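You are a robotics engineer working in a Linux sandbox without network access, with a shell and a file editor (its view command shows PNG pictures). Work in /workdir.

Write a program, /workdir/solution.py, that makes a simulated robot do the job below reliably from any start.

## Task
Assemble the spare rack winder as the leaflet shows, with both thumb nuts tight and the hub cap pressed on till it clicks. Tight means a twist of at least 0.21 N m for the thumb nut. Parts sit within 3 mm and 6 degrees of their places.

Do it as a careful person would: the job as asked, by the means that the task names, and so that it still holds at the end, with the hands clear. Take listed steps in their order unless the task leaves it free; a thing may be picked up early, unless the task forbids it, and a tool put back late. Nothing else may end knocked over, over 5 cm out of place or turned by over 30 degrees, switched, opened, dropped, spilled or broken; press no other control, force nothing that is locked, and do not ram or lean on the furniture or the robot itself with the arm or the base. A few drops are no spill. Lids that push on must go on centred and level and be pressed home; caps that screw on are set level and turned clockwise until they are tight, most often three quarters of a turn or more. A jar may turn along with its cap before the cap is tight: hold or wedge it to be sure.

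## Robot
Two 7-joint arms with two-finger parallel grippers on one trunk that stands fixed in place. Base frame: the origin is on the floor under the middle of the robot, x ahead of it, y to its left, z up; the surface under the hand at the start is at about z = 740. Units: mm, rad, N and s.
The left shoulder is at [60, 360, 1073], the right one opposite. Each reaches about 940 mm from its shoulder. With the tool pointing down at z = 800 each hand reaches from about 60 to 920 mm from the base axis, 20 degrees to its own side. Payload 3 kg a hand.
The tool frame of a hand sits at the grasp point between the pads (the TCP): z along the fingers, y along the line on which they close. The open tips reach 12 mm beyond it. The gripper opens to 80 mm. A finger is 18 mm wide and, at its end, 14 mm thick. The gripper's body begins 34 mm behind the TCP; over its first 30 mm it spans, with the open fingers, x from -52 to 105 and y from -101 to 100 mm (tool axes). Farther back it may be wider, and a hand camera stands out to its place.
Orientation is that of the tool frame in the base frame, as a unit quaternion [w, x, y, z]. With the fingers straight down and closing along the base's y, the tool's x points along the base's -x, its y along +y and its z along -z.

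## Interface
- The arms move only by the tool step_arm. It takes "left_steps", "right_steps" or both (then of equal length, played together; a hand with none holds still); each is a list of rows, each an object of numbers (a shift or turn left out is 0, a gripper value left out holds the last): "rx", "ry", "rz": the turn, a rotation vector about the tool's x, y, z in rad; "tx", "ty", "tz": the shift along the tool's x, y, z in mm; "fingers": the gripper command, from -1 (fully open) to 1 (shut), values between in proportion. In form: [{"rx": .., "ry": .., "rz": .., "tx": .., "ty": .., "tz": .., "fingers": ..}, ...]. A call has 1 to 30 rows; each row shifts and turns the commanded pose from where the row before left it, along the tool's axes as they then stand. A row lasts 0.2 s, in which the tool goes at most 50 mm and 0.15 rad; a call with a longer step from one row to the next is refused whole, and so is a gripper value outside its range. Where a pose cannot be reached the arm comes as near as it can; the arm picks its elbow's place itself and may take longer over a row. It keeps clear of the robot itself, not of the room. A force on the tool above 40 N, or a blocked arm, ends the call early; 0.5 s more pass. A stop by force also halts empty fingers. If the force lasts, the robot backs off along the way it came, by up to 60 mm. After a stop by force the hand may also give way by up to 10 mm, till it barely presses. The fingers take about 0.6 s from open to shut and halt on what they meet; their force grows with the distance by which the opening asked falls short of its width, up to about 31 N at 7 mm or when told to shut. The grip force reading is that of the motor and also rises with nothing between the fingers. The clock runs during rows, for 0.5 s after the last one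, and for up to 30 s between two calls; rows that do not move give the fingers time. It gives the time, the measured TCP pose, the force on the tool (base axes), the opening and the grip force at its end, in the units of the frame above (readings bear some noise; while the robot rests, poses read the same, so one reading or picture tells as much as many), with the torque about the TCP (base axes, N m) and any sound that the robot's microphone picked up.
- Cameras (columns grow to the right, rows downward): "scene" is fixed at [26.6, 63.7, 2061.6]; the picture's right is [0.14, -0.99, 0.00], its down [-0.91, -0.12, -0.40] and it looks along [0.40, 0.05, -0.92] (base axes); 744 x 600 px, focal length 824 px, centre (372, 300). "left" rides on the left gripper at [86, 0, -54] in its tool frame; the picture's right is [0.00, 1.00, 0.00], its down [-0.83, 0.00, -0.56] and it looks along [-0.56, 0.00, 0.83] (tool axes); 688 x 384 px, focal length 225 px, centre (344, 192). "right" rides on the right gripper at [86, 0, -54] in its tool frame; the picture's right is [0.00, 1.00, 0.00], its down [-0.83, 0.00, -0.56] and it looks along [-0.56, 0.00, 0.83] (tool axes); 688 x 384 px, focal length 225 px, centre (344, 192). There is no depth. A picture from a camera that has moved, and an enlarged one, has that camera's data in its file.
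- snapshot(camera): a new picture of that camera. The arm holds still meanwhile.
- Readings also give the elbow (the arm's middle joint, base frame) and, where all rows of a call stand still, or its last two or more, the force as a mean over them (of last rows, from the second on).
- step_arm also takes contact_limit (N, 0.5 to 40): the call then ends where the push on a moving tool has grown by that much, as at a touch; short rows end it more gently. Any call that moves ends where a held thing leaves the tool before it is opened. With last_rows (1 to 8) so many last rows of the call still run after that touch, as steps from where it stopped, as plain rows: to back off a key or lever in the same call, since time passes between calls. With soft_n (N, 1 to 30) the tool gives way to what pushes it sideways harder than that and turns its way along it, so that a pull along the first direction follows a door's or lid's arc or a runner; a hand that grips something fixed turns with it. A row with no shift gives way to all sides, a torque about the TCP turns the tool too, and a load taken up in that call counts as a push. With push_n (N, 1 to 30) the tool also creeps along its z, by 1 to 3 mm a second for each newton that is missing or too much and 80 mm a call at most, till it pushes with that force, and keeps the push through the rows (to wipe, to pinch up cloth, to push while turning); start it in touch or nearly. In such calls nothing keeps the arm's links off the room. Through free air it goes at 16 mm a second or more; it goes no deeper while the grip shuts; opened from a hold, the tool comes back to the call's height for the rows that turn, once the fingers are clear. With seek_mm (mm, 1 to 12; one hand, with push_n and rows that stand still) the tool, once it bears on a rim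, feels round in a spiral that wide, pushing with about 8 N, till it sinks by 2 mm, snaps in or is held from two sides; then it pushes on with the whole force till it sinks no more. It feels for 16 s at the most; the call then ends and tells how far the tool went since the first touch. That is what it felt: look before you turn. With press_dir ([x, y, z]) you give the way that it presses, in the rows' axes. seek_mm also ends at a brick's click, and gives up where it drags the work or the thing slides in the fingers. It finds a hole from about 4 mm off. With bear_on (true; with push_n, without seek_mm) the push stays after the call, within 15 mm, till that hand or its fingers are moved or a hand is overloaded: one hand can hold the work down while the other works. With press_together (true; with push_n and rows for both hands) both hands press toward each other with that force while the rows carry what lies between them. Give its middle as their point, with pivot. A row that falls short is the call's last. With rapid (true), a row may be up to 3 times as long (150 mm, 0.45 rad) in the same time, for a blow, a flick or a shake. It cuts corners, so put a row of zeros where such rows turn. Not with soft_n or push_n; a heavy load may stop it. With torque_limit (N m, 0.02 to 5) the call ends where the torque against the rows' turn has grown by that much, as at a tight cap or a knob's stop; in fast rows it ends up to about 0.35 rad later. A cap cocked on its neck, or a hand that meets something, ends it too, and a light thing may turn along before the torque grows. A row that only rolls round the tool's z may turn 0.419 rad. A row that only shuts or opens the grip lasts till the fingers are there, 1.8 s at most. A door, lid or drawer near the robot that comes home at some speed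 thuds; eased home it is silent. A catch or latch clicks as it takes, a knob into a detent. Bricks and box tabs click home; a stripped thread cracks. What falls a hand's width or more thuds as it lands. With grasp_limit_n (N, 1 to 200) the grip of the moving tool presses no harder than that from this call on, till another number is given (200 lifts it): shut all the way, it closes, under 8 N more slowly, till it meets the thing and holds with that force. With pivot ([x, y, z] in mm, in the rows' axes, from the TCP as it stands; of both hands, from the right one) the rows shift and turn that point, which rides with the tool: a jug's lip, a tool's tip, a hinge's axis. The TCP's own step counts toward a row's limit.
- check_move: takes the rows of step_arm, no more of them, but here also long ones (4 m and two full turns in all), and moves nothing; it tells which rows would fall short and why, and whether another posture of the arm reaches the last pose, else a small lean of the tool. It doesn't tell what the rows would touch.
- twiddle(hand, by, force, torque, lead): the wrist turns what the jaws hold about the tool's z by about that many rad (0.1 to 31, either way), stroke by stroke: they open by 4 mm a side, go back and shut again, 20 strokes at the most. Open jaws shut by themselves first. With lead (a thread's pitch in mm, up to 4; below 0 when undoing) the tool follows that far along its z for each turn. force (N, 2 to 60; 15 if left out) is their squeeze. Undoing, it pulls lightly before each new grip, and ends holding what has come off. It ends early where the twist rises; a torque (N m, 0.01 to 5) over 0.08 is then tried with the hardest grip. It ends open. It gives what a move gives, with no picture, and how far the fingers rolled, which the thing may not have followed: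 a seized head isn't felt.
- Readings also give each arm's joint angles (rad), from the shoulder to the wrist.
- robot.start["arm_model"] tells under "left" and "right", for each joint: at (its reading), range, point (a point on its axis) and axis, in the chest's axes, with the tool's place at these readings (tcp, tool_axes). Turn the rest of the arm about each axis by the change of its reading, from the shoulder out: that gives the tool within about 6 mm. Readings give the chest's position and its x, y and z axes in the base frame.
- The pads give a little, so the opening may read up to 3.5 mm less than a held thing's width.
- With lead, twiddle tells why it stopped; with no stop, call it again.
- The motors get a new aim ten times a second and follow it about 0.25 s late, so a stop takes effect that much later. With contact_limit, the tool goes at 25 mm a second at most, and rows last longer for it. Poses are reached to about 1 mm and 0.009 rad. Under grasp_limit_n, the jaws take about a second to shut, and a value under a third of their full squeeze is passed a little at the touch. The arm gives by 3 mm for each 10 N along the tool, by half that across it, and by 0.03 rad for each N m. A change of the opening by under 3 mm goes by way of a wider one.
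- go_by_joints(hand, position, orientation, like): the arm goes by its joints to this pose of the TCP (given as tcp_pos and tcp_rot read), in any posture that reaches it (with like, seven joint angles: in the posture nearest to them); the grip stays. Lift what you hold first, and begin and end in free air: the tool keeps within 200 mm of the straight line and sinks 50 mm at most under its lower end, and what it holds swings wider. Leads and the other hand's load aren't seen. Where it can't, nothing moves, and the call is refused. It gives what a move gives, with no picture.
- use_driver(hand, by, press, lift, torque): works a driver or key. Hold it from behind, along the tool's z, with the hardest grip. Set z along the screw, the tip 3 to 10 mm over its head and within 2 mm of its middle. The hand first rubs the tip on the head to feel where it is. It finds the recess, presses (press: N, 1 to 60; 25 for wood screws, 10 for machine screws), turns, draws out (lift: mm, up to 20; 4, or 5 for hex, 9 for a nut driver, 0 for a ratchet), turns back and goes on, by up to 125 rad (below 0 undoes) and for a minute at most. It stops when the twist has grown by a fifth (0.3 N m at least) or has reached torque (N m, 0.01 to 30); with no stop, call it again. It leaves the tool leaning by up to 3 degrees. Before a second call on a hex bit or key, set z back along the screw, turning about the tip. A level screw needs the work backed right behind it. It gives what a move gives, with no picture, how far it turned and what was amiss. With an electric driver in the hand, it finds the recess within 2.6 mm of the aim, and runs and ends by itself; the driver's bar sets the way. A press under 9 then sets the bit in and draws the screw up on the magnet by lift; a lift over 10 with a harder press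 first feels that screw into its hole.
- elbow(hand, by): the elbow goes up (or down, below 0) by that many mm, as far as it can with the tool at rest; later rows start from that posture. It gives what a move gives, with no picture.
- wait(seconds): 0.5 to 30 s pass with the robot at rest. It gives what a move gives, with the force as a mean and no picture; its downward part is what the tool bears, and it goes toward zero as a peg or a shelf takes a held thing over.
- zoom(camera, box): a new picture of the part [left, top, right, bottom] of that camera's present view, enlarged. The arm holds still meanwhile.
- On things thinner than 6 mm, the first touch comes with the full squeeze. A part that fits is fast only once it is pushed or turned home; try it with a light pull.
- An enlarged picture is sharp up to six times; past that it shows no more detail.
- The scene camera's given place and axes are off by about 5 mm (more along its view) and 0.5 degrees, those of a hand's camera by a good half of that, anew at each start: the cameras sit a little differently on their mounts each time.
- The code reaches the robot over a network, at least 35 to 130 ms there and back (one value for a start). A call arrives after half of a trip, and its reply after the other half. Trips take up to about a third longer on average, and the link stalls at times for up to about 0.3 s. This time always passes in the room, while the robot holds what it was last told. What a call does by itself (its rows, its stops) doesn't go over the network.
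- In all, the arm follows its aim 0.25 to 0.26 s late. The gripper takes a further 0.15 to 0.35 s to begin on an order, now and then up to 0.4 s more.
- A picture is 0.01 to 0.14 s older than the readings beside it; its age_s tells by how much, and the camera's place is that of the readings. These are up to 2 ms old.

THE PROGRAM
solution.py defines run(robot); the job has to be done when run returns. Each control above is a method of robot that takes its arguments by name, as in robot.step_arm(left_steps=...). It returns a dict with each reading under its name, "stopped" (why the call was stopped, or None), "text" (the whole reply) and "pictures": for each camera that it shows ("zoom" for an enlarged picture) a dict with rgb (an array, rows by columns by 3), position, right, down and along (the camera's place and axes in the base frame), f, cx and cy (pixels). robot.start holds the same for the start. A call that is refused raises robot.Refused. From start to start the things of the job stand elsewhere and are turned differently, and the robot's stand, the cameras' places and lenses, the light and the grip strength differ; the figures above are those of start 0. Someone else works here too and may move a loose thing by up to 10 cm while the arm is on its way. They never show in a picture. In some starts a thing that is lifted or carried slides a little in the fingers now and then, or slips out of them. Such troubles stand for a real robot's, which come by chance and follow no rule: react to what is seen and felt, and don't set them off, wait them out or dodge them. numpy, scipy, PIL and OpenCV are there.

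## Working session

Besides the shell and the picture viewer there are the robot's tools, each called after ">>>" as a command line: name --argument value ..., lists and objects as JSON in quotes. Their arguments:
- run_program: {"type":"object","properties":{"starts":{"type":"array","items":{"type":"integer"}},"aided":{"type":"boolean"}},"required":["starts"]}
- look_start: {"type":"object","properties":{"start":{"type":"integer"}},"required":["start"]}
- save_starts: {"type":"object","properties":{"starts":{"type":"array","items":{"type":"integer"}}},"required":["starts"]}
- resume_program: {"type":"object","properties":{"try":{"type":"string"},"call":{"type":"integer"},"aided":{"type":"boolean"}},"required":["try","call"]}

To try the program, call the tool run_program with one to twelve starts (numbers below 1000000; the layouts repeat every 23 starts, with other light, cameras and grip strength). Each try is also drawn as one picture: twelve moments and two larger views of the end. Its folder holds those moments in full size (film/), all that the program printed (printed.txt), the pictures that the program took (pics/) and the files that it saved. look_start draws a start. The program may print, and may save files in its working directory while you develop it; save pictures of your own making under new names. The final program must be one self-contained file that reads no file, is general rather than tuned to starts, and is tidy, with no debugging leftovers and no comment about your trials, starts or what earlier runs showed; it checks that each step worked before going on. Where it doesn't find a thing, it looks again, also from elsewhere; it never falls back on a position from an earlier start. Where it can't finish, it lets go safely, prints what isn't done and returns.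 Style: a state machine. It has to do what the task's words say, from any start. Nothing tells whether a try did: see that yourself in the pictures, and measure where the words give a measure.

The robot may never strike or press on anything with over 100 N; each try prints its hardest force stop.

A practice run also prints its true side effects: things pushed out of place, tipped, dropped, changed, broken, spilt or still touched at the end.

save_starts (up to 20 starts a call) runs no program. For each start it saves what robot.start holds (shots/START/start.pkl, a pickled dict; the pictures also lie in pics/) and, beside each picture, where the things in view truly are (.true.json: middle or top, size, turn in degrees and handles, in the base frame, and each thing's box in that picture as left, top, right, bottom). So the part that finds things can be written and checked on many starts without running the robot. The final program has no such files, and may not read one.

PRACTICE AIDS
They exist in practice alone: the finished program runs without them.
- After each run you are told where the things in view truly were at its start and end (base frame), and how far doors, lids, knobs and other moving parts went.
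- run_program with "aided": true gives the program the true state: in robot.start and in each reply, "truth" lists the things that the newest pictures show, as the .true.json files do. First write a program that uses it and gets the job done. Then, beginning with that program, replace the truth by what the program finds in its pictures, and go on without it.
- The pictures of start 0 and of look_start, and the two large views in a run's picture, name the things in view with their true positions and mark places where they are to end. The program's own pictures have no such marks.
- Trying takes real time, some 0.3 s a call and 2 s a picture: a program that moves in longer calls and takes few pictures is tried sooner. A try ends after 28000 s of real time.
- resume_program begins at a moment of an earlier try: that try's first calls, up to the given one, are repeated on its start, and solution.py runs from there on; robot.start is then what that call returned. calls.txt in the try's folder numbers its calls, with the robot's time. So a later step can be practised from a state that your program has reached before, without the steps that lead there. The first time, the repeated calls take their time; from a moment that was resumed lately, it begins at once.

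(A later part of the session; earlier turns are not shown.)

```bash
cd /workdir && wc -l src/*.py && cat src/j_job.py
```

```text
   212 src/a_geom.py
    54 src/b_parts.py
   261 src/c_view.py
   115 src/d_find.py
   188 src/e_kinds.py
   136 src/f_chart.py
   243 src/g_arm.py
   273 src/h_plan.py
    88 src/i_pose.py
   588 src/j_job.py
  2158 total
# --------------------------------------------------------------------------
# The state machine
# --------------------------------------------------------------------------

State = Enum("State", "FIND_PLATE CALIBRATE SURVEY CHOOSE INSPECT PLAN GRASP CARRY ALIGN INSERT PRESS RELEASE "
                      "SET_DOWN CHECK SCREW TIGHTEN ADJUST RELOCATE ADVANCE RECOVER LET_GO FINISH DONE")
LOOK_ALIKES = {K_NUT: (K_NUT, K_SMALL), K_SMALL: (K_SMALL, K_NUT)}
AIMED_TORQUE, TIGHT_TORQUE = 0.32, 0.25  # N m, with a margin over the 0.21 asked for
PRESS_FORCE = 28.0
STROKE = 124.0
PATIENCE = 90


class Job:
    """Each state is a method that does its work and returns the next state."""

    def __init__(self, robot):
        self.link = Link(robot)
        self.arms = [Arm(self.link, "left"), Arm(self.link, "right")]
        self.bench = Bench()
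        self.agenda = list(AGENDA)
        self.done = set()       # steps that were seen to be right
        self.fastened = set()   # steps whose nut was felt tight, or whose cap was heard to click
        self.views = []         # views that are kept for the next state
        self.thing = self.grip = self.placing = self.trouble = None
        self.holding = self.clamped = False
        self.begin_step()

    def begin_step(self):
        self.visits = dict.fromkeys(State, 0)
        self.shunned, self.refuted, self.gate = [], [], 0

    @property
    def step(self):
        return self.agenda[0]

    def run(self, state=State.FIND_PLATE):
        while state is not State.DONE:
            self.visits[state] += 1
            weary = sum(self.visits.values()) > PATIENCE or self.visits[State.SURVEY] > 5
            if weary and state not in (State.ADVANCE, State.FINISH):
                state = State.FINISH if self.visits[State.LET_GO] else State.LET_GO
                self.visits[State.LET_GO] += 1
            state = self.perform(state)
        for step in dict.fromkeys(AGENDA):
            if step not in self.done:
                print(f"Not done: {step}.")

    def perform(self, state):
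        try:
            return getattr(self, state.name.lower())()
        except Trouble as trouble:
            print(f"{state.name.lower()}: {trouble}")
            self.trouble = trouble
            return State.DONE if state is State.FINISH else State.RECOVER

    # Helpers

    def use(self, arm):
        """Makes an arm the working one, with the other out of its way."""
        for other in self.arms:
            if other is not arm:
                self.arm = other
                other.park(self.bench.chart())
        self.arm = arm
        return arm

    def arms_in_turn(self):
        for arm in sorted(self.arms, key=lambda arm: arm is not self.arm):
            yield self.use(arm)

    def handier_arm(self, point):
        return self.use(min(self.arms, key=lambda arm: max(arm.stretch(hand_down(point)), 660) - (arm is self.arm)))

    def snapshot_from(self, tool):
        """A whole picture from a pose, or from the nearest one that is safe and within reach."""
        chart = self.bench.chart()
        while self.arm.stretch(tool) > 690:
            tool = pose(20 * unit((self.arm.shoulder - tool[:3, 3]) * (1, 1, 0))) @ tool
        self.arm.travel(self.arm.above(tool, chart, FULLY_OPEN), chart, FULLY_OPEN)
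        return self.arm.snapshot()

    def view_of(self, body, margin, slant, earlier=(), others=(), apart=35):
        """An enlarged view of a body from a good viewpoint."""
        (shape, where), chart = body, self.bench.chart()
        point = apply(where, shape.centre)
        radius = np.linalg.norm((apply(where, shape.corners) - point)[:, :2], axis=1).max() + 4
        self.arm.travel(self.arm.viewpoint(point, radius, chart, slant, earlier, apart), chart, FULLY_OPEN)
        return self.arm.look(shape, where, margin, others)

    def watch_plate(self, others=()):
        """Brings the wall plate's pose up to date from where the hand is, and tells whether it was there."""
        view = self.arm.look(PLATE, self.bench.plate, 8, self.bench.bodies()[1:] + list(others))
        where, match = follow_plate(self.bench.plate, [view])
        if match > 0.3:
            self.bench.plate = where
        return match > 0.3

    def watch_held(self):
        """Brings the held part's pose in the hand up to date."""
        arm, kind = self.arm, self.step.kind
        if abs(arm.opening - self.grip.hold.width + 1) > 5:
            raise Trouble(f"the {kind.name} is no longer in the fingers")
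        view = arm.look(kind.shape, arm.tool @ self.grip.held, 25 if kind is K_CRANK else 12)
        self.thing = follow_held(kind, self.grip, view)
        self.carry_as(inverse(arm.tool) @ self.thing.where)

    def carry_as(self, held):
        self.grip = self.grip._replace(held=held)
        self.arm.load = apply(held, self.step.kind.shape.sample)

    def close_on(self, tool, hold):
        """Comes down on a part from straight above and grips it; tells whether it is held as it should be."""
        arm, opening = self.arm, self.arm.opening
        arm.settle(raised(tool, arm.tool[2, 3] - tool[2, 3]))
        self.clamped = True
        arm.lower(arm.tool[2, 3] - tool[2, 3], 6)
        if arm.tool[2, 3] > tool[2, 3] + 3:
            return False
        arm.grip(0)
        if -5 < arm.opening - hold.width < 3:
            return True
        arm.grip(opening)
        return False

    def withdraw(self, opening):
        """Opens the fingers and takes the hand clear of everything: back from the part if it leans, then up."""
        arm, chart = self.arm, self.bench.chart()
        if arm.opening < opening - 2:
            arm.grip(opening)
        if self.clamped and tilt_of(-arm.tool[:3, 2]) > 28:
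            back = arm.tool @ shift(z=-22)
            arm.go(raised(back, max(chart.under_hand(arm, back, TIGHT), 0)), stride=8)
        arm.load, self.holding, self.clamped = np.zeros((0, 3)), False, False
        arm.rise(arm.above(arm.tool, chart, opening, 20)[2, 3] - arm.tool[2, 3])

    def way(self, start, tool, opening, chart):
        """The poses on the way from a start over the bench and down to a tool pose."""
        return self.arm.route(start, tool, chart, opening) + [tool]

    # Getting to know the bench

    def find_plate(self):
        """Looks down on the middle of the bench with both hands, from other places each time."""
        offset = 45 * turn(EZ, 140 * self.visits[State.FIND_PLATE])[:3, 0] * (self.visits[State.FIND_PLATE] > 1)
        self.bench.plate, self.views = None, []
        for arm in self.arms_in_turn():
            views = [self.snapshot_from(hand_down(offset + (560, y * arm.side, 960))) for y in (270, 90)]
            arm.camera.learn_wood(views)
            self.views += views
        scan = Scan(self.views)
        plates = [plate for plate in sightings(K_PLATE, K_PLATE.rests[0], scan, out_of_reach()) if plate.likeness > 0.5]
        if not plates:
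            return State.FIND_PLATE
        self.bench.plate = lying_flat(likeliest(plates).where)
        self.bench.adopt(scan)
        return State.CALIBRATE

    def calibrate(self):
        """Fits both cameras' mounts on the wall plate, trying it both ways round."""
        plate, cameras = self.bench.plate, [arm.camera for arm in self.arms]
        views = [view for view in self.views if view.shows(apply(plate, PLATE.sample)).mean() > 0.6]
        for _ in self.arms_in_turn():
            own = []
            for _ in range(3):
                own.append(self.view_of((PLATE, plate), 15, 38, own, apart=42))
            views += own
        given, results = [camera.mount for camera in cameras], []
        for half_turn in (0, 180):
            where = calibrate(PLATE, plate @ turn(EZ, half_turn), views, (10, 10, 8, 8, 6, 6, 4, 4, 3, 2, 1.5, 1, 1, 0.7))
            matches = [agreement(PLATE, where, [view]) for view in views]
            results.append((np.mean(matches), min(matches), where, [camera.mount for camera in cameras]))
            for camera, mount in zip(cameras, given):
                camera.mount = mount
        mean, worst, self.bench.plate, mounts = max(results, key=by_cost)
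        self.views = []
        if mean < 0.45 or worst < 0.25:
            return State.FIND_PLATE
        for camera, mount in zip(cameras, mounts):
            camera.mount, camera.calibrated = mount, True
        return State.SURVEY

    def survey(self):
        """Sweeps the bench with both cameras and recognises the parts that are still needed."""
        bench, again = self.bench, self.visits[State.SURVEY] - 1
        x, y = bench.plate[:2, 3] + (15, 50) * turn(EZ, 140 * again)[:2, 0] * (again > 0)
        near = [hand_down((min(x - 110, 520), y, 945), pitch=25)] * 3
        far = [hand_down((x + 50, y, 935))] * 3
        views = []
        for arm in self.arms_in_turn():
            own = [self.snapshot_from(shift(y=arm.side * out) @ tool)
                   for tool, out in zip(far + near, (110, 340, 560, 560, 340, 110))]
            arm.camera.learn_wood(own)
            views += own
        scan = Scan(views)
        taken = scan.furniture & ~footprint(PLATE, bench.plate, 10) | out_of_reach()
        for shape, where in bench.winder()[again % 2:]:
            taken |= footprint(shape, where, 4)
        for thing in self.refuted:
            taken |= footprint(*thing.body)
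        self.refuted = self.refuted[-2:] * (again % 3 != 2)
        bench.loose = recognise([step.kind for step in set(AGENDA) - set(bench.mounted)], scan, taken)
        bench.adopt(scan)
        return State.CHOOSE

    def relocate(self):
        """Looks for the wall plate from higher up and elsewhere, since it is not where it was."""
        bench, arm, views = self.bench, self.arm, []
        arm.rise(TABLE + 200 - arm.tool[2, 3])
        for sideways in (-60, 60):
            tool = arm.tool if self.holding else hand_down(bench.plate[:3, 3] + (-90, 0, 220))
            arm.travel(shift(-20, sideways) @ tool, bench.chart())
            views.append(arm.snapshot())
        where, _ = follow_plate(bench.plate, views, span=120)
        for view in views:
            view.blockers += [(step.kind.plain, where @ place) for step, place in bench.mounted.items()]
        where, match = follow_plate(where, views)
        if match < 0.3:
            return State.RELOCATE
        bench.plate = where
        bench.clear(PLATE, where, 10)
        return State.CARRY if self.holding else State.CHOOSE

    # Fetching a part

    def choose(self):
        """Picks the part for the step: of two alike, the one on the side of its post."""
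        bench, step = self.bench, self.step
        if step in bench.mounted:
            return State.CHECK
        things = [thing for thing in bench.loose if thing.kind is step.kind]
        things = things or [thing for thing in bench.loose
                            if thing.kind in LOOK_ALIKES.get(step.kind, ()) and not thing.examined]
        if not things:
            return State.SURVEY
        self.thing = max(things, key=lambda thing: apply(inverse(bench.plate), thing.centre)[0] * step.place[0, 3])
        return State.INSPECT

    def inspect(self):
        """Looks closely at the chosen thing from two sides, or from three when in doubt."""
        bench, thing, views = self.bench, self.thing, []
        self.handier_arm(thing.centre)
        for slant in (20, 45, 35):
            views.append(self.view_of(thing.body, 16, slant, views, bench.bodies(without=[thing])))
            if len(views) > 1:
                seen = likeliest(examine(kind, thing, bench.floor[cells(thing.centre)], views)
                                 for kind in LOOK_ALIKES.get(thing.kind, [thing.kind]))
                if not 0.35 < seen.likeness < 0.62:
                    break
        bench.loose.remove(thing)
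        if seen.likeness < 0.5:
            print(f"The {thing.kind.name} is not where it seemed to be.")
            self.refuted.append(thing)
            return State.SURVEY
        self.thing = straightened(seen)
        if seen.kind is self.step.kind and self.step.offset(bench.plate, self.thing.where) < 3:
            bench.mounted[self.step] = inverse(bench.plate) @ self.thing.where
            return State.CHECK
        bench.loose.append(self.thing)
        bench.clear(*self.thing.body, 10 + 15 * self.visits[State.PLAN] * (self.grip is None))
        return State.PLAN if seen.kind is self.step.kind else State.CHOOSE

    def plan(self):
        """Finds the cheapest grasp and placing that the robot says it can reach."""
        chart, failed = self.bench.chart(), []
        options = grasps(self.arms, self.thing, chart, self.bench.chart(without=[self.thing]), self.shunned)
        options = sorted((grasp._replace(cost=grasp.cost + 5 * (grasp.arm is not self.arm)) for grasp in options),
                         key=by_cost)
        self.grip = None
        for _, grasp, placing in plans(options, self.step, self.bench, self.arms) if options else ():
            if len(failed) > 15:
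                break
            if any(arm is grasp.arm and max(turn_between(a, grasp.tool), turn_between(b, placing.tool)) < 25
                   for arm, a, b in failed):
                continue
            arm = self.use(grasp.arm)
            if arm.can_follow(self.way(arm.tool, grasp.tool, grasp.opening, chart)
                              + self.way(grasp.tool, placing.tool, grasp.opening, chart)):
                self.grip, self.thing.where = grasp, grasp.tool @ grasp.held
                return State.GRASP
            failed.append((arm, grasp.tool, placing.tool))
        raise Stuck(f"there is no way to take the {self.thing.kind.name}")

    def grasp(self):
        """Checks from above that the part is still there, then grips and lifts it."""
        bench, arm, grip, thing = self.bench, self.arm, self.grip, self.thing
        chart = bench.chart()
        arm.travel(arm.above(grip.tool, chart, grip.opening, 25), chart, grip.opening)
        seen = follow_loose(thing, arm.look(*thing.body, 10, bench.bodies(without=[thing])))
        if seen.likeness < 0.5 and self.visits[State.GRASP] % 3:
            print(f"The {thing.kind.name} does not show under the hand.")
            return State.INSPECT
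        where = seen.where if seen.likeness >= 0.5 else thing.where
        tool = pose((where @ inverse(grip.held))[:3, 3], grip.tool[:3, :3])
        if not self.close_on(tool, grip.hold):
            print(f"The fingers did not close on the {thing.kind.name}.")
            self.shunned.append((arm, grip.tool))
            self.withdraw(0)
            return State.INSPECT
        bench.loose.remove(thing)
        held = inverse(arm.tool) @ where
        self.carry_as(shift(y=-apply(held, grip.hold.point)[1]) @ held)
        self.holding, self.clamped = True, False
        arm.rise(arm.above(arm.tool, bench.chart(), arm.opening, 40)[2, 3] - arm.tool[2, 3])
        return State.CARRY

    def carry(self):
        """Sees how the part lies in the fingers and takes it over its post, or else over a free spot."""
        bench, arm, step = self.bench, self.arm, self.step
        self.watch_held()
        chart, grip = bench.chart(), self.grip._replace(tool=arm.tool)
        for find in (lambda: mountings(grip, step, bench.plate, chart) * (self.gate >= 0),
                     lambda: set_downs(grip, step.kind, bench.free_spots(self.arms), chart)):
            for self.placing in sorted(find(), key=by_cost)[:8]:
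                if arm.can_follow(self.way(arm.tool, self.placing.tool, arm.opening, chart)):
                    arm.travel(arm.above(self.placing.tool, chart, arm.opening, 20), chart)
                    self.gate = 0
                    return State.ALIGN if self.placing.step else State.SET_DOWN
        raise Stuck(f"there is nowhere to put the {step.kind.name}")

    def set_down(self):
        """Lowers the held part onto the bench, to be taken again in a better way."""
        arm = self.arm
        self.watch_held()
        arm.lower(arm.tool[2, 3] - self.placing.tool[2, 3] + 1, 4)
        self.thing = Thing(self.step.kind, arm.tool @ self.grip.held)
        self.bench.loose.append(self.thing)
        self.clamped = True
        self.withdraw(release_opening(self.grip.hold) + 6)
        self.shunned = []
        return State.INSPECT

    # Putting it on

    def align(self):
        """Brings the part's bore just over the next tip, by sight of the part and of the wall plate."""
        bench, arm, step = self.bench, self.arm, self.step
        self.watch_held()
        if not self.watch_plate([self.thing.body]):
            return State.RELOCATE
        part = self.thing.where
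        goal = raised(bench.plate @ step.place @ turn(EZ, self.placing.spin), step.gates[self.gate] + 3 - step.seat)
        correction = swing(part[:3, 2], EZ)
        spin = 0 if step.kind.round else wrap(heading(goal[:3, 0]) - heading((correction @ part)[:3, 0]))
        tilt = angle_between(part[:3, 2], EZ)
        if tilt > 8 or abs(spin) > 10 or np.linalg.norm((goal - part)[:2, 3]) > 15:
            return State.CARRY
        if tilt < (1 if step.kind is K_COVER else 2):
            correction = np.eye(4)
        tool = pose(goal[:3, 3]) @ turn(EZ, spin) @ correction @ pose(-part[:3, 3]) @ arm.tool
        height = arm.tool[2, 3] - tool[2, 3]
        if height > 12:
            arm.go(raised(tool, height))
            if arm.lower(height, 6):
                raise Trouble("the hand met something on its way down")
        arm.settle(tool)
        return State.INSERT

    def insert(self):
        """Lowers the part over the tip. If it lands on the tip, the hand looks, feels round and looks again."""
        arm, step, tip = self.arm, self.step, TABLE + self.step.gates[self.gate]

        def bottom():
            return (arm.tool @ self.grip.held)[2, 3]

        def centred(slack):
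            self.watch_held()
            self.watch_plate([self.thing.body])
            return step.offset(self.bench.plate, self.thing.where) < slack

        last = self.gate == len(step.gates) - 1
        aim = (self.placing.tool @ self.grip.held)[2, 3] if last else TABLE + step.gates[self.gate + 1] + 4
        aim += 2.7 * (step is CAP_STEP)
        engaged, on = max(tip - 8, aim + 2.5), True
        if arm.lower(bottom() - aim, 10):
            on = centred(3)
            if on and bottom() > engaged:
                arm.seek()
                arm.rise(aim - bottom() if step.kind is not K_NUT else 0)
                on = centred(2.5) and bottom() < engaged
        if arm.opening < self.grip.hold.width - 6:
            raise Trouble(f"the {step.kind.name} is no longer in the fingers")
        if not on:
            print(f"The {step.kind.name} did not go on.")
            arm.rise(tip + 10 - bottom())
            self.gate = -1 if self.visits[State.INSERT] % 5 == 0 else self.gate
            return State.CARRY if self.gate < 0 else State.ALIGN
        if not last:
            self.gate += 1
            return State.ALIGN
        self.bench.mounted[step] = inverse(self.bench.plate) @ arm.tool @ self.grip.held
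        arm.load, self.holding, self.clamped = np.zeros((0, 3)), False, True
        return State.PRESS if step is CAP_STEP else State.RELEASE

    def press(self):
        """Presses the gripped cap down, a millimetre at a time, until it is heard to click."""
        arm, rest = self.arm, self.arm.read("force")[2]
        for _ in range(20):
            arm.go(raised(arm.tool, -1))
            if re.search(r"heard:.*(snap|click)", self.link.now["text"]):
                self.fastened.add(self.step)
                break
            if arm.read("force")[2] > PRESS_FORCE + min(rest, 0) + 3 * (self.visits[State.PRESS] - 1):
                break
        return State.RELEASE

    def release(self):
        self.withdraw(release_opening(self.grip.hold))
        return State.CHECK

    def check(self):
        """Measures by sight where the step's part sits, and decides what it still needs."""
        bench, step, views = self.bench, self.step, []
        low = bench.plate @ step.place @ turn(EZ, heading(bench.mounted[step][:3, 0]) - (step.spin or 0))
        self.handier_arm(low[:3, 3])
        for slant in (40, 30, 50):
            views.append(self.view_of((step.kind.plain, low), 22, slant, views, bench.winder(without=[step])))
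            if len(views) == 1 and not self.watch_plate():
                return State.RELOCATE
            seen = follow_mounted(step, bench.plate, views)
            place = inverse(bench.plate) @ seen.where
            high = place[2, 3] - step.seat
            askew = 0 if step.spin is None else wrap(heading(place[:3, 0]) - step.spin)
            expected = step.kind is K_NUT and step not in self.fastened or high < 1.8
            if seen.likeness > 0.4 and (expected or len(views) > 1):
                break
        if seen.likeness < 0.22 or high < -2.5:
            print(f"The {step} does not show.")
            if step in self.done:
                return State.ADVANCE
            del bench.mounted[step]
            return State.SURVEY
        bench.mounted[step] = place
        self.done.discard(step)
        if step.kind is K_NUT:
            return State.ADVANCE if step in self.fastened and high < 1.8 else State.SCREW
        if high > 1.8 or abs(askew) > 3 or step is CAP_STEP and step not in self.fastened:
            return State.ADJUST
        return State.ADVANCE

    def adjust(self):
        """Grips the part on its post, turns it toward its place (a round one just a little), and pushes it down."""
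        bench, step = self.bench, self.step
        place = bench.mounted[step]
        thing = Thing(step.kind, bench.plate @ place)
        angle = 13.0 if step.spin is None else np.clip(wrap(step.spin - heading(place[:3, 0])), -95, 95)
        sweep = np.array([about(thing.where[:3, 3], turn(EZ, a)) for a in np.linspace(0, angle, int(abs(angle) / 5) + 2)])
        chart, around, options = bench.chart(), bench.chart(without=[step]), []
        capped = step is CRANK_STEP and CAP_STEP in bench.mounted
        candidates = grasps(self.arms, thing, chart, around, self.shunned)
        for grasp in distinct([grasp for grasp in candidates if grasp.hold.point[0] > 60 or not capped], 15)[:400]:
            arm, tools = grasp.arm, sweep @ grasp.tool
            lift = around.lift(arm, tools, finger_points(grasp.opening), TIGHT)
            if lift.max() < 0.5 and np.ptp(arm.twist(tools)) < 180:
                options.append((grasp.cost + arm.strain(tools).max() + 5 * (arm is not self.arm), grasp, -lift[-1]))
        for cost, grasp, room in sorted(options, key=by_cost)[:8]:
            arm = self.use(grasp.arm)
            way = self.way(arm.tool, grasp.tool, grasp.opening, chart) + list(sweep @ grasp.tool)
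            if cost < np.inf and arm.can_follow(way):
                break
        else:
            raise Stuck(f"there is no way to take hold of the {step}")
        self.grip = grasp
        arm.travel(arm.above(grasp.tool, chart, grasp.opening, 25), chart, grasp.opening)
        if not self.close_on(grasp.tool, grasp.hold):
            self.shunned.append((arm, grasp.tool))
            self.withdraw(0)
            return State.CHECK
        if step is CAP_STEP:
            return State.PRESS
        arm.play(rows_through(sweep @ arm.tool, 10, 0.1) + [PAUSE], contact_limit=8)
        if place[2, 3] > step.seat + 1.8:
            arm.lower(min(place[2, 3] - step.seat + 1, room), 10)
        bench.mounted[step] = place @ turn(EZ, angle)
        return State.RELEASE

    # The thumb nuts

    def over_nut(self, yaw):
        nut = self.bench.plate @ self.bench.mounted[self.step]
        hold = HOLDS[K_NUT][0]
        return hand_down(nut[:3, 3] + (hold.at + hold.depth) * EZ, heading(self.bench.plate[:3, 0]) + yaw)

    def screw(self):
        """Runs the nut down its stud, stroke by stroke, till it resists. The fingers stay clear of the shaft."""
        bench, step, hold = self.bench, self.step, HOLDS[K_NUT][0]
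        self.fastened.discard(step)
        strokes = [(arm.strain(np.array([self.over_nut(middle + a) for a in (STROKE / 2, 0, -STROKE / 2)])).sum()
                    + 5 * (arm is not self.arm), arm, middle) for arm in self.arms for middle in (0, 180)]
        cost, arm, middle = min(strokes, key=by_cost)
        if cost == np.inf:
            raise Stuck(f"the {step} is out of reach")
        self.use(arm)
        first, opening, chart = middle + STROKE / 2, hold.width + 13, bench.chart()
        self.grip = Grasp(0, arm, self.over_nut(first), opening, hold, 0, None)
        arm.travel(arm.above(self.over_nut(first), chart, opening, 25), chart, opening)
        if not self.watch_plate():
            return State.RELOCATE
        if not self.close_on(self.over_nut(first), hold):
            return State.RELEASE
        for stroke in range(36):
            height = bench.mounted[step][2, 3]
            count = 6 if height > step.seat + 1.3 else 12
            rows = [{"rz": float(np.radians(STROKE) / count), "tz": 0.43 / count}] * count
            push = [{"tz": 1.0}] * int(height > THREAD_START - 1)
            resisted = arm.play([fingers_row(0)] + push + rows, torque_limit=0.12)
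            back = np.radians(arm.twist(arm.tool) - arm.twist(self.over_nut(first)))
            count = int(abs(back) / 0.37) + 1
            arm.play([fingers_row(opening)] + [{"rz": float(back / count)}] * count + [{"tz": -1.0}] * len(push) + [PAUSE])
            bench.mounted[step] = raised(bench.mounted[step], -0.43)
            if resisted or stroke % 2 == 0:
                self.watch_nut()
                arm.settle(self.over_nut(first))
            if resisted:
                return State.TIGHTEN
        raise Trouble(f"the {step} does not run down")

    def watch_nut(self):
        bench, step = self.bench, self.step
        if not self.watch_plate():
            raise Trouble("the wall plate is not where it was")
        view = self.arm.look(NUT, bench.plate @ bench.mounted[step], 8)
        height = (inverse(bench.plate) @ follow_mounted(step, bench.plate, [view]).where)[2, 3]
        expected = bench.mounted[step][2, 3]
        bench.mounted[step] = raised(step.place, np.clip(height, expected - 1, expected + 1.5) - step.seat)

    def tighten(self):
        """Turns on in small steps, reading the twist at the wrist. The pads slip over the nut's lobes at last."""
        arm, torques, peak = self.arm, [], 0.0
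        arm.grip(0)
        while peak < AIMED_TORQUE and len(torques) < 45:
            arm.play([{"rz": 0.04}])
            torques.append(arm.read("wrist_torque")[2])
            peak = max(peak, sum(torques[-3:]) / 3)
        if peak > TIGHT_TORQUE:
            self.fastened.add(self.step)
        return State.RELEASE

    # Going on, and what to do about trouble

    def advance(self):
        step = self.agenda.pop(0)
        if step not in self.done:
            print(f"In place: {step}.")
        self.done.add(step)
        self.begin_step()
        return State.CHOOSE if self.agenda else State.FINISH

    def recover(self):
        """Gets the hand clear, and works out from the fingers whether a part is still held."""
        arm = self.arm
        self.link.call("wait", seconds=1)
        if self.holding and arm.opening < self.grip.hold.width - 6:
            print(f"The {self.step.kind.name} has slipped out of the fingers.")
            self.withdraw(0)
            return State.SURVEY
        if self.holding:
            arm.rise(arm.above(arm.tool, self.bench.chart(), arm.opening, 25)[2, 3] - arm.tool[2, 3])
        else:
            self.withdraw(release_opening(self.grip.hold) if self.clamped else 0)
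        if isinstance(self.trouble, Stuck):
            self.trouble = None
            arm.unwind()
        if self.holding:
            return State.CARRY
        return State.CHOOSE if arm.camera.calibrated else State.FIND_PLATE

    def let_go(self):
        """Gives up: a held part is put on the bench, and the hand is taken clear."""
        if self.holding:
            self.gate = -1
            if self.carry() is State.SET_DOWN:
                self.set_down()
        else:
            self.withdraw(release_opening(self.grip.hold) if self.clamped else 0)
        return State.FINISH

    def finish(self):
        if self.holding:
            self.arm.lower(self.arm.tool[2, 3] - TABLE, 4)
            self.withdraw(release_opening(self.grip.hold))
        self.use(self.arm).park(self.bench.chart())
        return State.DONE


def run(robot):
    Job(robot).run()
```

```bash
cd /workdir && cat src/h_plan.py
```

```text
# --------------------------------------------------------------------------
# The leaflet, and the planning of grasps
# --------------------------------------------------------------------------

class Step:
    """A part goes over a post to a height on the wall plate, turned to a spin where that matters.

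    Its gates are the heights of the tips that its bores must pass on the way down.
    """

    def __init__(self, kind, post, seat, spin=None, gates=None):
        self.kind, self.post, self.spin = kind, post, spin
        x, y, _, tip = POSTS.get(post, (0, 0, 0, 0))
        self.place, self.gates = shift(x, y, seat) @ turn(EZ, spin or 0), gates or [tip]
        self.seat = seat

    def __str__(self):
        return f"{self.kind.name} on the {self.post}"

    def offset(self, plate, where):
        """How far to the side of its place a part is."""
        return np.linalg.norm((where - plate @ self.place)[:2, 3])


class Errand:
    """A part that is in the way, or soon will be out of reach, is only moved to a free spot of the bench."""

    def __init__(self, thing):
        self.kind, self.origin = thing.kind, thing.centre


PAWL_STEP, CRANK_STEP = Step(K_PAWL, "pin", 8, spin=160), Step(K_CRANK, "shaft", 63.3, spin=40)
CAP_STEP = Step(K_CAP, "shaft", 94)
# A step that comes up a second time is checked again: later work may have turned the part.
AGENDA = [Step(K_RATCHET, "shaft", 8), PAWL_STEP, Step(K_DRUM, "axle", 8), Step(K_DRUM, "axle", 22),
          Step(K_LARGE, "axle", 36), Step(K_SMALL, "shaft", 34),
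          Step(K_SLEEVE, "left stud", 8), Step(K_SLEEVE, "right stud", 8), PAWL_STEP,
          Step(K_COVER, "sleeves", 55.3, spin=0, gates=[104, 76.5]),
          Step(K_NUT, "left stud", 63.3), Step(K_NUT, "right stud", 63.3), CRANK_STEP, CAP_STEP, CRANK_STEP, PAWL_STEP]
THREAD_START = 71.0


class Hold:
    """A way to hold a part: across a width, on a stretch (span) of the z axis of a frame on the part.

    The point `at` on that line lies `depth` beyond the TCP. The fingers must stay off the solids to `avoid`.
    A square hold closes along the frame's y, any other from all round. It `bears` a push (N) on the bore.
    """

    def __init__(self, width, span, at, depth, avoid=(), frame=np.eye(4), square=False, most_lean=180, bears=10,
                 cost=0):
        self.width, self.span, self.at, self.depth, self.avoid = width, span, at, depth, avoid
        self.frame, self.square, self.most_lean, self.bears, self.cost = frame, square, most_lean, bears, cost
        self.point = apply(frame, at * EZ)


HOLDS = {
    K_RATCHET: [Hold(15.8, (10, 26), 19, 5, avoid=[0]), Hold(30, (0, 10), 6, 8, cost=40)],
    K_PAWL: [Hold(13.9, (0, 20), 14, 8, avoid=[1]),
             Hold(19.8, (-3, 20), 2, 8, frame=shift(z=10) @ turn(EY, 90) @ turn(EZ, 90), square=True, cost=60)],
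    K_DRUM: [Hold(54, (0, 14), 7, 7)],
    K_LARGE: [Hold(24, (8, 18), 14.5, 7.5, avoid=[0]), Hold(70, (0, 8), 5, 9, cost=50)],
    K_SMALL: [Hold(24.5, (0, 20), 12, 6)],
    K_SLEEVE: [Hold(17.8, (0, 47), 38, 5)],
    K_COVER: [Hold(44, (0, 8), 4, 6, frame=shift(x), square=True, most_lean=31, cost=abs(x) / 5) for x in (0, -10, 10)],
    K_NUT: [Hold(27, (5, 15), 10.5, 7)],
    K_CRANK: [Hold(20, (0, 30), 24, 7, square=True, most_lean=19),
              Hold(18, (36, 68), 52, 4, avoid=[1], frame=shift(80), bears=3, cost=25),
              Hold(20, (0, 30), 12, 4, avoid=[1], cost=35),
              Hold(8, (20, 66), 43, 7, avoid=[0, 2], frame=shift(z=26) @ turn(EY, 90) @ turn(EZ, 90), square=True, cost=20)],
    K_CAP: [Hold(20.8, (0, 13), 7.5, 8)],
}
RELEASE_GAP = 5

# `held` is the part's pose in the tool frame.
Grasp = namedtuple("Grasp", "cost arm tool opening hold lean held")
# Where the tool lets go, and the step that this serves, or None on the bench.
Placing = namedtuple("Placing", "cost tool step spin")


def turns(axis, angles):
    return np.array([turn(axis, angle) for angle in angles])


def approaches(frame, hold):
    """Tool poses from above for a hold on the z of a frame, with their leans from that axis and their slides."""
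    spins = (0, 180) if hold.square else heading(frame[2]) + np.arange(0, 360, 15)
    leans = [lean for lean in range(-174, 181, 6) if abs(lean) <= hold.most_lean]
    slides = (0, 2) if frame[2, 2] > 0.98 else (-9, -4, 0, 2, 4, 6, 8, 10)
    tools = (frame @ np.array([shift(z=hold.at + slide) for slide in slides])[:, None, None] @ turns(EZ, spins)[:, None]
             @ turns(EY, 180 + np.array(leans)) @ shift(z=-hold.depth)).reshape(-1, 4, 4)
    keep = (tilt_of(-tools[:, :3, 2]) < 52) & (np.abs(tools[:, 2, 1]) < 0.3)
    slides, _, leans = lattice(slides, spins, leans)[keep].T
    return tools[keep], leans, slides


def purchase(hold, tools):
    """The length of the hold's line that lies well within the pads, for tool poses in the hold's frame."""
    line = np.arange(hold.span[0] + 0.25, hold.span[1], 0.5)[:, None] * EZ
    x, _, z = np.moveaxis((line - tools[:, None, :3, 3]) @ tools[:, :3, :3], -1, 0)
    return 0.5 * ((np.abs(x) < 7.8) & (z > -9) & (z < 10.8)).sum(-1)


def fouls(kind, where, hold, tool, opening):
    """Whether the fingers would meet another portion of the part, coming down or closing."""
    coming = [apply(raised(tool, height), finger_points(opening)) for height in (0, 7, 14)]
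    points = apply(inverse(where), np.vstack(coming + [apply(tool, finger_points(hold.width))]))
    solids = [kind.plain.solids[k] for k in hold.avoid]
    return any((points @ solid.planes[:, :3].T + solid.planes[:, 3]).max(1).min() < 1.2 for solid in solids)


def grasps(arms, thing, chart, around, shunned=()):
    """The grasps on a thing, cheapest first; `around` is the chart without it.

    Shunned are (arm, tool pose) pairs that went wrong.
    """
    kind, found = thing.kind, []
    flips = [np.eye(4)] + [about(kind.shape.centre, turn(EX, 180))] * kind.reversible
    for arm, flip, hold, gap in itertools.product(arms, flips, HOLDS[kind], (8, 4.5)):
        where, opening = thing.where @ flip, min(hold.width + 2 * gap, FULLY_OPEN)
        if kind.reversible and where[2, 2] < -0.5:
            continue
        frame, fingers = where @ hold.frame, finger_points(opening)
        tools, leans, slides = approaches(frame, hold)
        keep = arm.strain(tools) < np.inf
        tools, leans, slides = tools[keep], leans[keep], slides[keep]
        lift = np.maximum(np.maximum(around.under_fingers(tools, fingers, TIGHT), chart.under_hand(arm, tools, TIGHT)), 0)
        tools = raised(tools, lift)
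        length = purchase(hold, inverse(frame) @ tools)
        cost = (hold.cost + 4 * (8 - gap) + 0.5 * np.abs(leans) * (not hold.square or frame[2, 2] > 0.5)
                + 0.7 * np.abs(slides) + lift + 4 * np.maximum(9 - length, 0) + 50 * np.abs(tools[:, 2, 1])
                + arm.strain(tools) + around.crowding(arm, tools, fingers))
        for k in np.flatnonzero((length >= 4) & (cost < np.inf)):
            if not (hold.avoid and fouls(kind, where, hold, tools[k], opening)):
                failures = sum(other is arm and turn_between(tool, tools[k]) < 25 for other, tool in shunned)
                found.append(Grasp(cost[k] + 50 * failures, arm, tools[k], opening, hold, leans[k], inverse(tools[k]) @ where))
    return sorted(found, key=by_cost)


def by_cost(option):
    return option[0]


def hardship(arms, thing, bench, without=(), more=()):
    """The cost of the cheapest grasp on a thing, were some things gone and more bodies there."""
    chart, around = (bench.chart(without, list(more) + own) for own in ([thing.body], []))
    return min((grasp.cost for grasp in grasps(arms, thing, chart, around)), default=np.inf)


def release_opening(hold):
    return min(hold.width + 2 * RELEASE_GAP, FULLY_OPEN)


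def mountings(grasp, step, plate, chart):
    """Ways to put the grasped part on its post. It is let go as low as the hand can come."""
    arm, kind, fingers = grasp.arm, step.kind, finger_points(release_opening(grasp.hold))
    if isinstance(step, Errand) or kind is K_CAP and abs(grasp.lean) > 19:
        return []
    spins = np.arange(-165, 181, 15) if kind.round or kind is K_CRANK else np.zeros(1)
    tools = plate @ step.place @ turns(EZ, spins) @ inverse(grasp.held)
    strain = np.maximum(arm.strain(tools), arm.strain(raised(tools, step.gates[0] + 25 - step.seat)))
    spins, tools, strain = (values[strain < np.inf] for values in (spins, tools, strain))
    least = {K_NUT: THREAD_START - 1.5 - step.seat}.get(kind, 0)
    most = {K_NUT: least + 2, K_CAP: 0}.get(kind, step.gates[-1] - 8 - step.seat)
    lift = np.maximum(chart.lift(arm, tools, fingers, TIGHT), least)
    easy = np.clip(chart.lift(arm, tools, fingers, EASY), lift, np.minimum(lift + 8, most))
    tools = raised(tools, easy)
    cost = strain + 0.25 * easy + 2 * chart.crowding(arm, tools, fingers)
    cost += 0.03 * np.abs(arm.twist(tools) - arm.twist(grasp.tool))
    if kind is K_CRANK:
        cost += 0.1 * np.abs(spins) + 25 * (spins != 0)
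    return [Placing(cost[k], tools[k], step, spins[k]) for k in np.flatnonzero(lift <= most)]


def set_downs(grasp, kind, spots, chart):
    """Ways to put the grasped part on free spots of the bench: upright if it can be, else on its side."""
    arm, fingers, found = grasp.arm, finger_points(release_opening(grasp.hold)), []
    hands = np.array([hand_down((0, 0, 0), yaw, pitch) for yaw in range(0, 360, 30) for pitch in range(-60, 61, 6)])
    parts = hands @ grasp.held
    tilt = tilt_of(parts[:, :3, 2])
    if kind.reversible:
        tilt = np.minimum(tilt, 180 - tilt)
    unrest = np.minimum(2 * tilt, 90 + np.abs(tilt - 90))
    foot = carried(parts, kind.shape.centre[None])[:, 0]
    foot[:, 2] = carried(parts, kind.shape.corners)[..., 2].min(-1)
    for spot in spots:
        tools = hands.copy()
        tools[:, :3, 3] = spot - foot
        blocked = chart.overlap(carried(tools @ grasp.held, kind.shape.sample), 14) > 1
        lift = np.maximum(chart.lift(arm, tools, fingers, TIGHT), 0) + 100 * blocked
        tools = raised(tools, lift)
        cost = unrest + 5 * lift + arm.strain(tools) + chart.crowding(arm, tools, fingers)
        cost += 0.03 * np.abs(arm.twist(tools) - arm.twist(grasp.tool))
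        found += [Placing(cost[k], tools[k], None, 0) for k in np.flatnonzero((cost < np.inf) & (lift < 15))]
    return found


def distinct(options, sector):
    """The cheapest grasp for each arm, hold, lean and sector of the last joint."""
    groups = {}
    for grasp in options:
        groups.setdefault((grasp.arm, grasp.hold, grasp.lean, (grasp.arm.twist(grasp.tool) + 180) // sector), grasp)
    return list(groups.values())


def plans(options, step, bench, arms):
    """(cost, grasp, placing), cheapest first: straight onto the post, or to the bench for a better grasp."""
    chart, detour = bench.chart(), 80
    found = sorted(((grasp.cost + placing.cost, grasp, placing)
                    for grasp in distinct(options, 60 if step.kind.round else 10)[:400]
                    for placing in mountings(grasp, step, bench.plate, chart)), key=by_cost)
    while found and found[0][0] < options[0].cost + detour:
        yield found.pop(0)
    spots = bench.free_spots(arms)[:1]
    found += [(grasp.cost + placing.cost + detour, grasp, placing) for grasp in distinct(options, 120)[:60]
              for placing in sorted(set_downs(grasp, step.kind, spots, chart), key=by_cost)[:4]]
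    yield from sorted(found, key=by_cost)



# The shut fingers come down at `tool` and then go along `way`; the thing is met after a `gap`.
Nudge = namedtuple("Nudge", "cost arm tool way gap")


def leeway(thing, direction, around):
    """How far, up to 70 mm, a thing can slide before it runs into something."""
    lengths = np.arange(0, 71, 5)
    points = apply(thing.where, thing.kind.plain.sample) + lengths[:, None, None] * direction
    buried = np.clip(around.heights[cells(points)] - points[..., 2] - 2, 0, 20).mean(1)
    return lengths[np.maximum.accumulate(buried) < buried[0] + 0.4][-1]


def pushes(arm, thing, direction, length, chart, around):
    """The best way for an arm to push a thing in a direction, as a list of one or none."""
    hands = np.array([swing(EZ, turn(EZ, side)[:3, :3] @ turn(EY, lean)[:3, 2]) @ hand_down((0, 0, 0), yaw)
                      for lean in (0, 16, 28, 40) for side in range(0, 360, 30 if lean else 360)
                      for yaw in range(0, 360, 30)])
    hands = hands[arm.strain(pose(thing.centre) @ hands) < np.inf]
    fingers, found = finger_points(0), []
    tips = carried(hands, fingers)
    lowest = tips[..., 2].min(1)
    points = apply(thing.where, thing.kind.plain.points) - thing.centre
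    points = points[np.abs(points @ np.cross(EZ, direction)) < 14]
    for height in np.arange(points[:, 2].min() + 3, points[:, 2].max() - 2.5, 4)[:6] if len(hands) else ():
        rear = (points[points[:, 2] > height - 1] @ direction).min()
        front = np.where(tips[..., 2] - lowest[:, None] <= points[:, 2].max() - height, tips @ direction, -np.inf).max(1)
        tools = hands.copy()
        tools[:, :3, 3] = thing.centre + (rear - front - 4)[:, None] * direction + (height - lowest)[:, None] * EZ
        cost = arm.strain(tools) + 0.5 * (height - points[:, 2].min()) + 30 * np.abs(tools[:, 2, 1])
        cost[chart.under_hand(arm, tools, TIGHT) > 0] = np.inf
        for gone in np.linspace(0, length + 4, 6):
            tools, cost = tools[cost < np.inf], cost[cost < np.inf]
            along = pose(gone * direction) @ tools
            cost += np.where(around.lift(arm, along, fingers, TIGHT) > 0, np.inf, 0.1 * arm.strain(along))
        found += [Nudge(c, arm, tool, (length + 4) * direction, 4) for c, tool in zip(cost, tools) if c < np.inf]
    return sorted(found, key=by_cost)[:1]


def nudges(arms, thing, bench, tried):
    """Ways to push a thing to where it is easier to take, cheapest first; `tried` are earlier directions."""
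    chart, around, found = bench.chart(), bench.chart(without=[thing]), []
    aim = (bench.free_spots(arms) + [bench.plate[:3, 3] - 150 * EX])[0]
    for direction in turns(EZ, range(0, 360, 30))[:, :3, 0]:
        room = leeway(thing, direction, around)
        for length in (room, room / 2):
            options = [n for arm in arms if length >= 15 for n in pushes(arm, thing, direction, length, chart, around)]
            if options:
                there = Thing(thing.kind, pose(length * direction) @ thing.where)
                cost = min(hardship(arms, there, bench, without=[thing]), 200)
                cost += 0.4 * np.linalg.norm(there.centre - aim) + 30 * sum(way @ direction > 0.8 for way in tried)
                found += [nudge._replace(cost=nudge.cost + cost) for nudge in options]
                break
    return sorted(found, key=by_cost)
```

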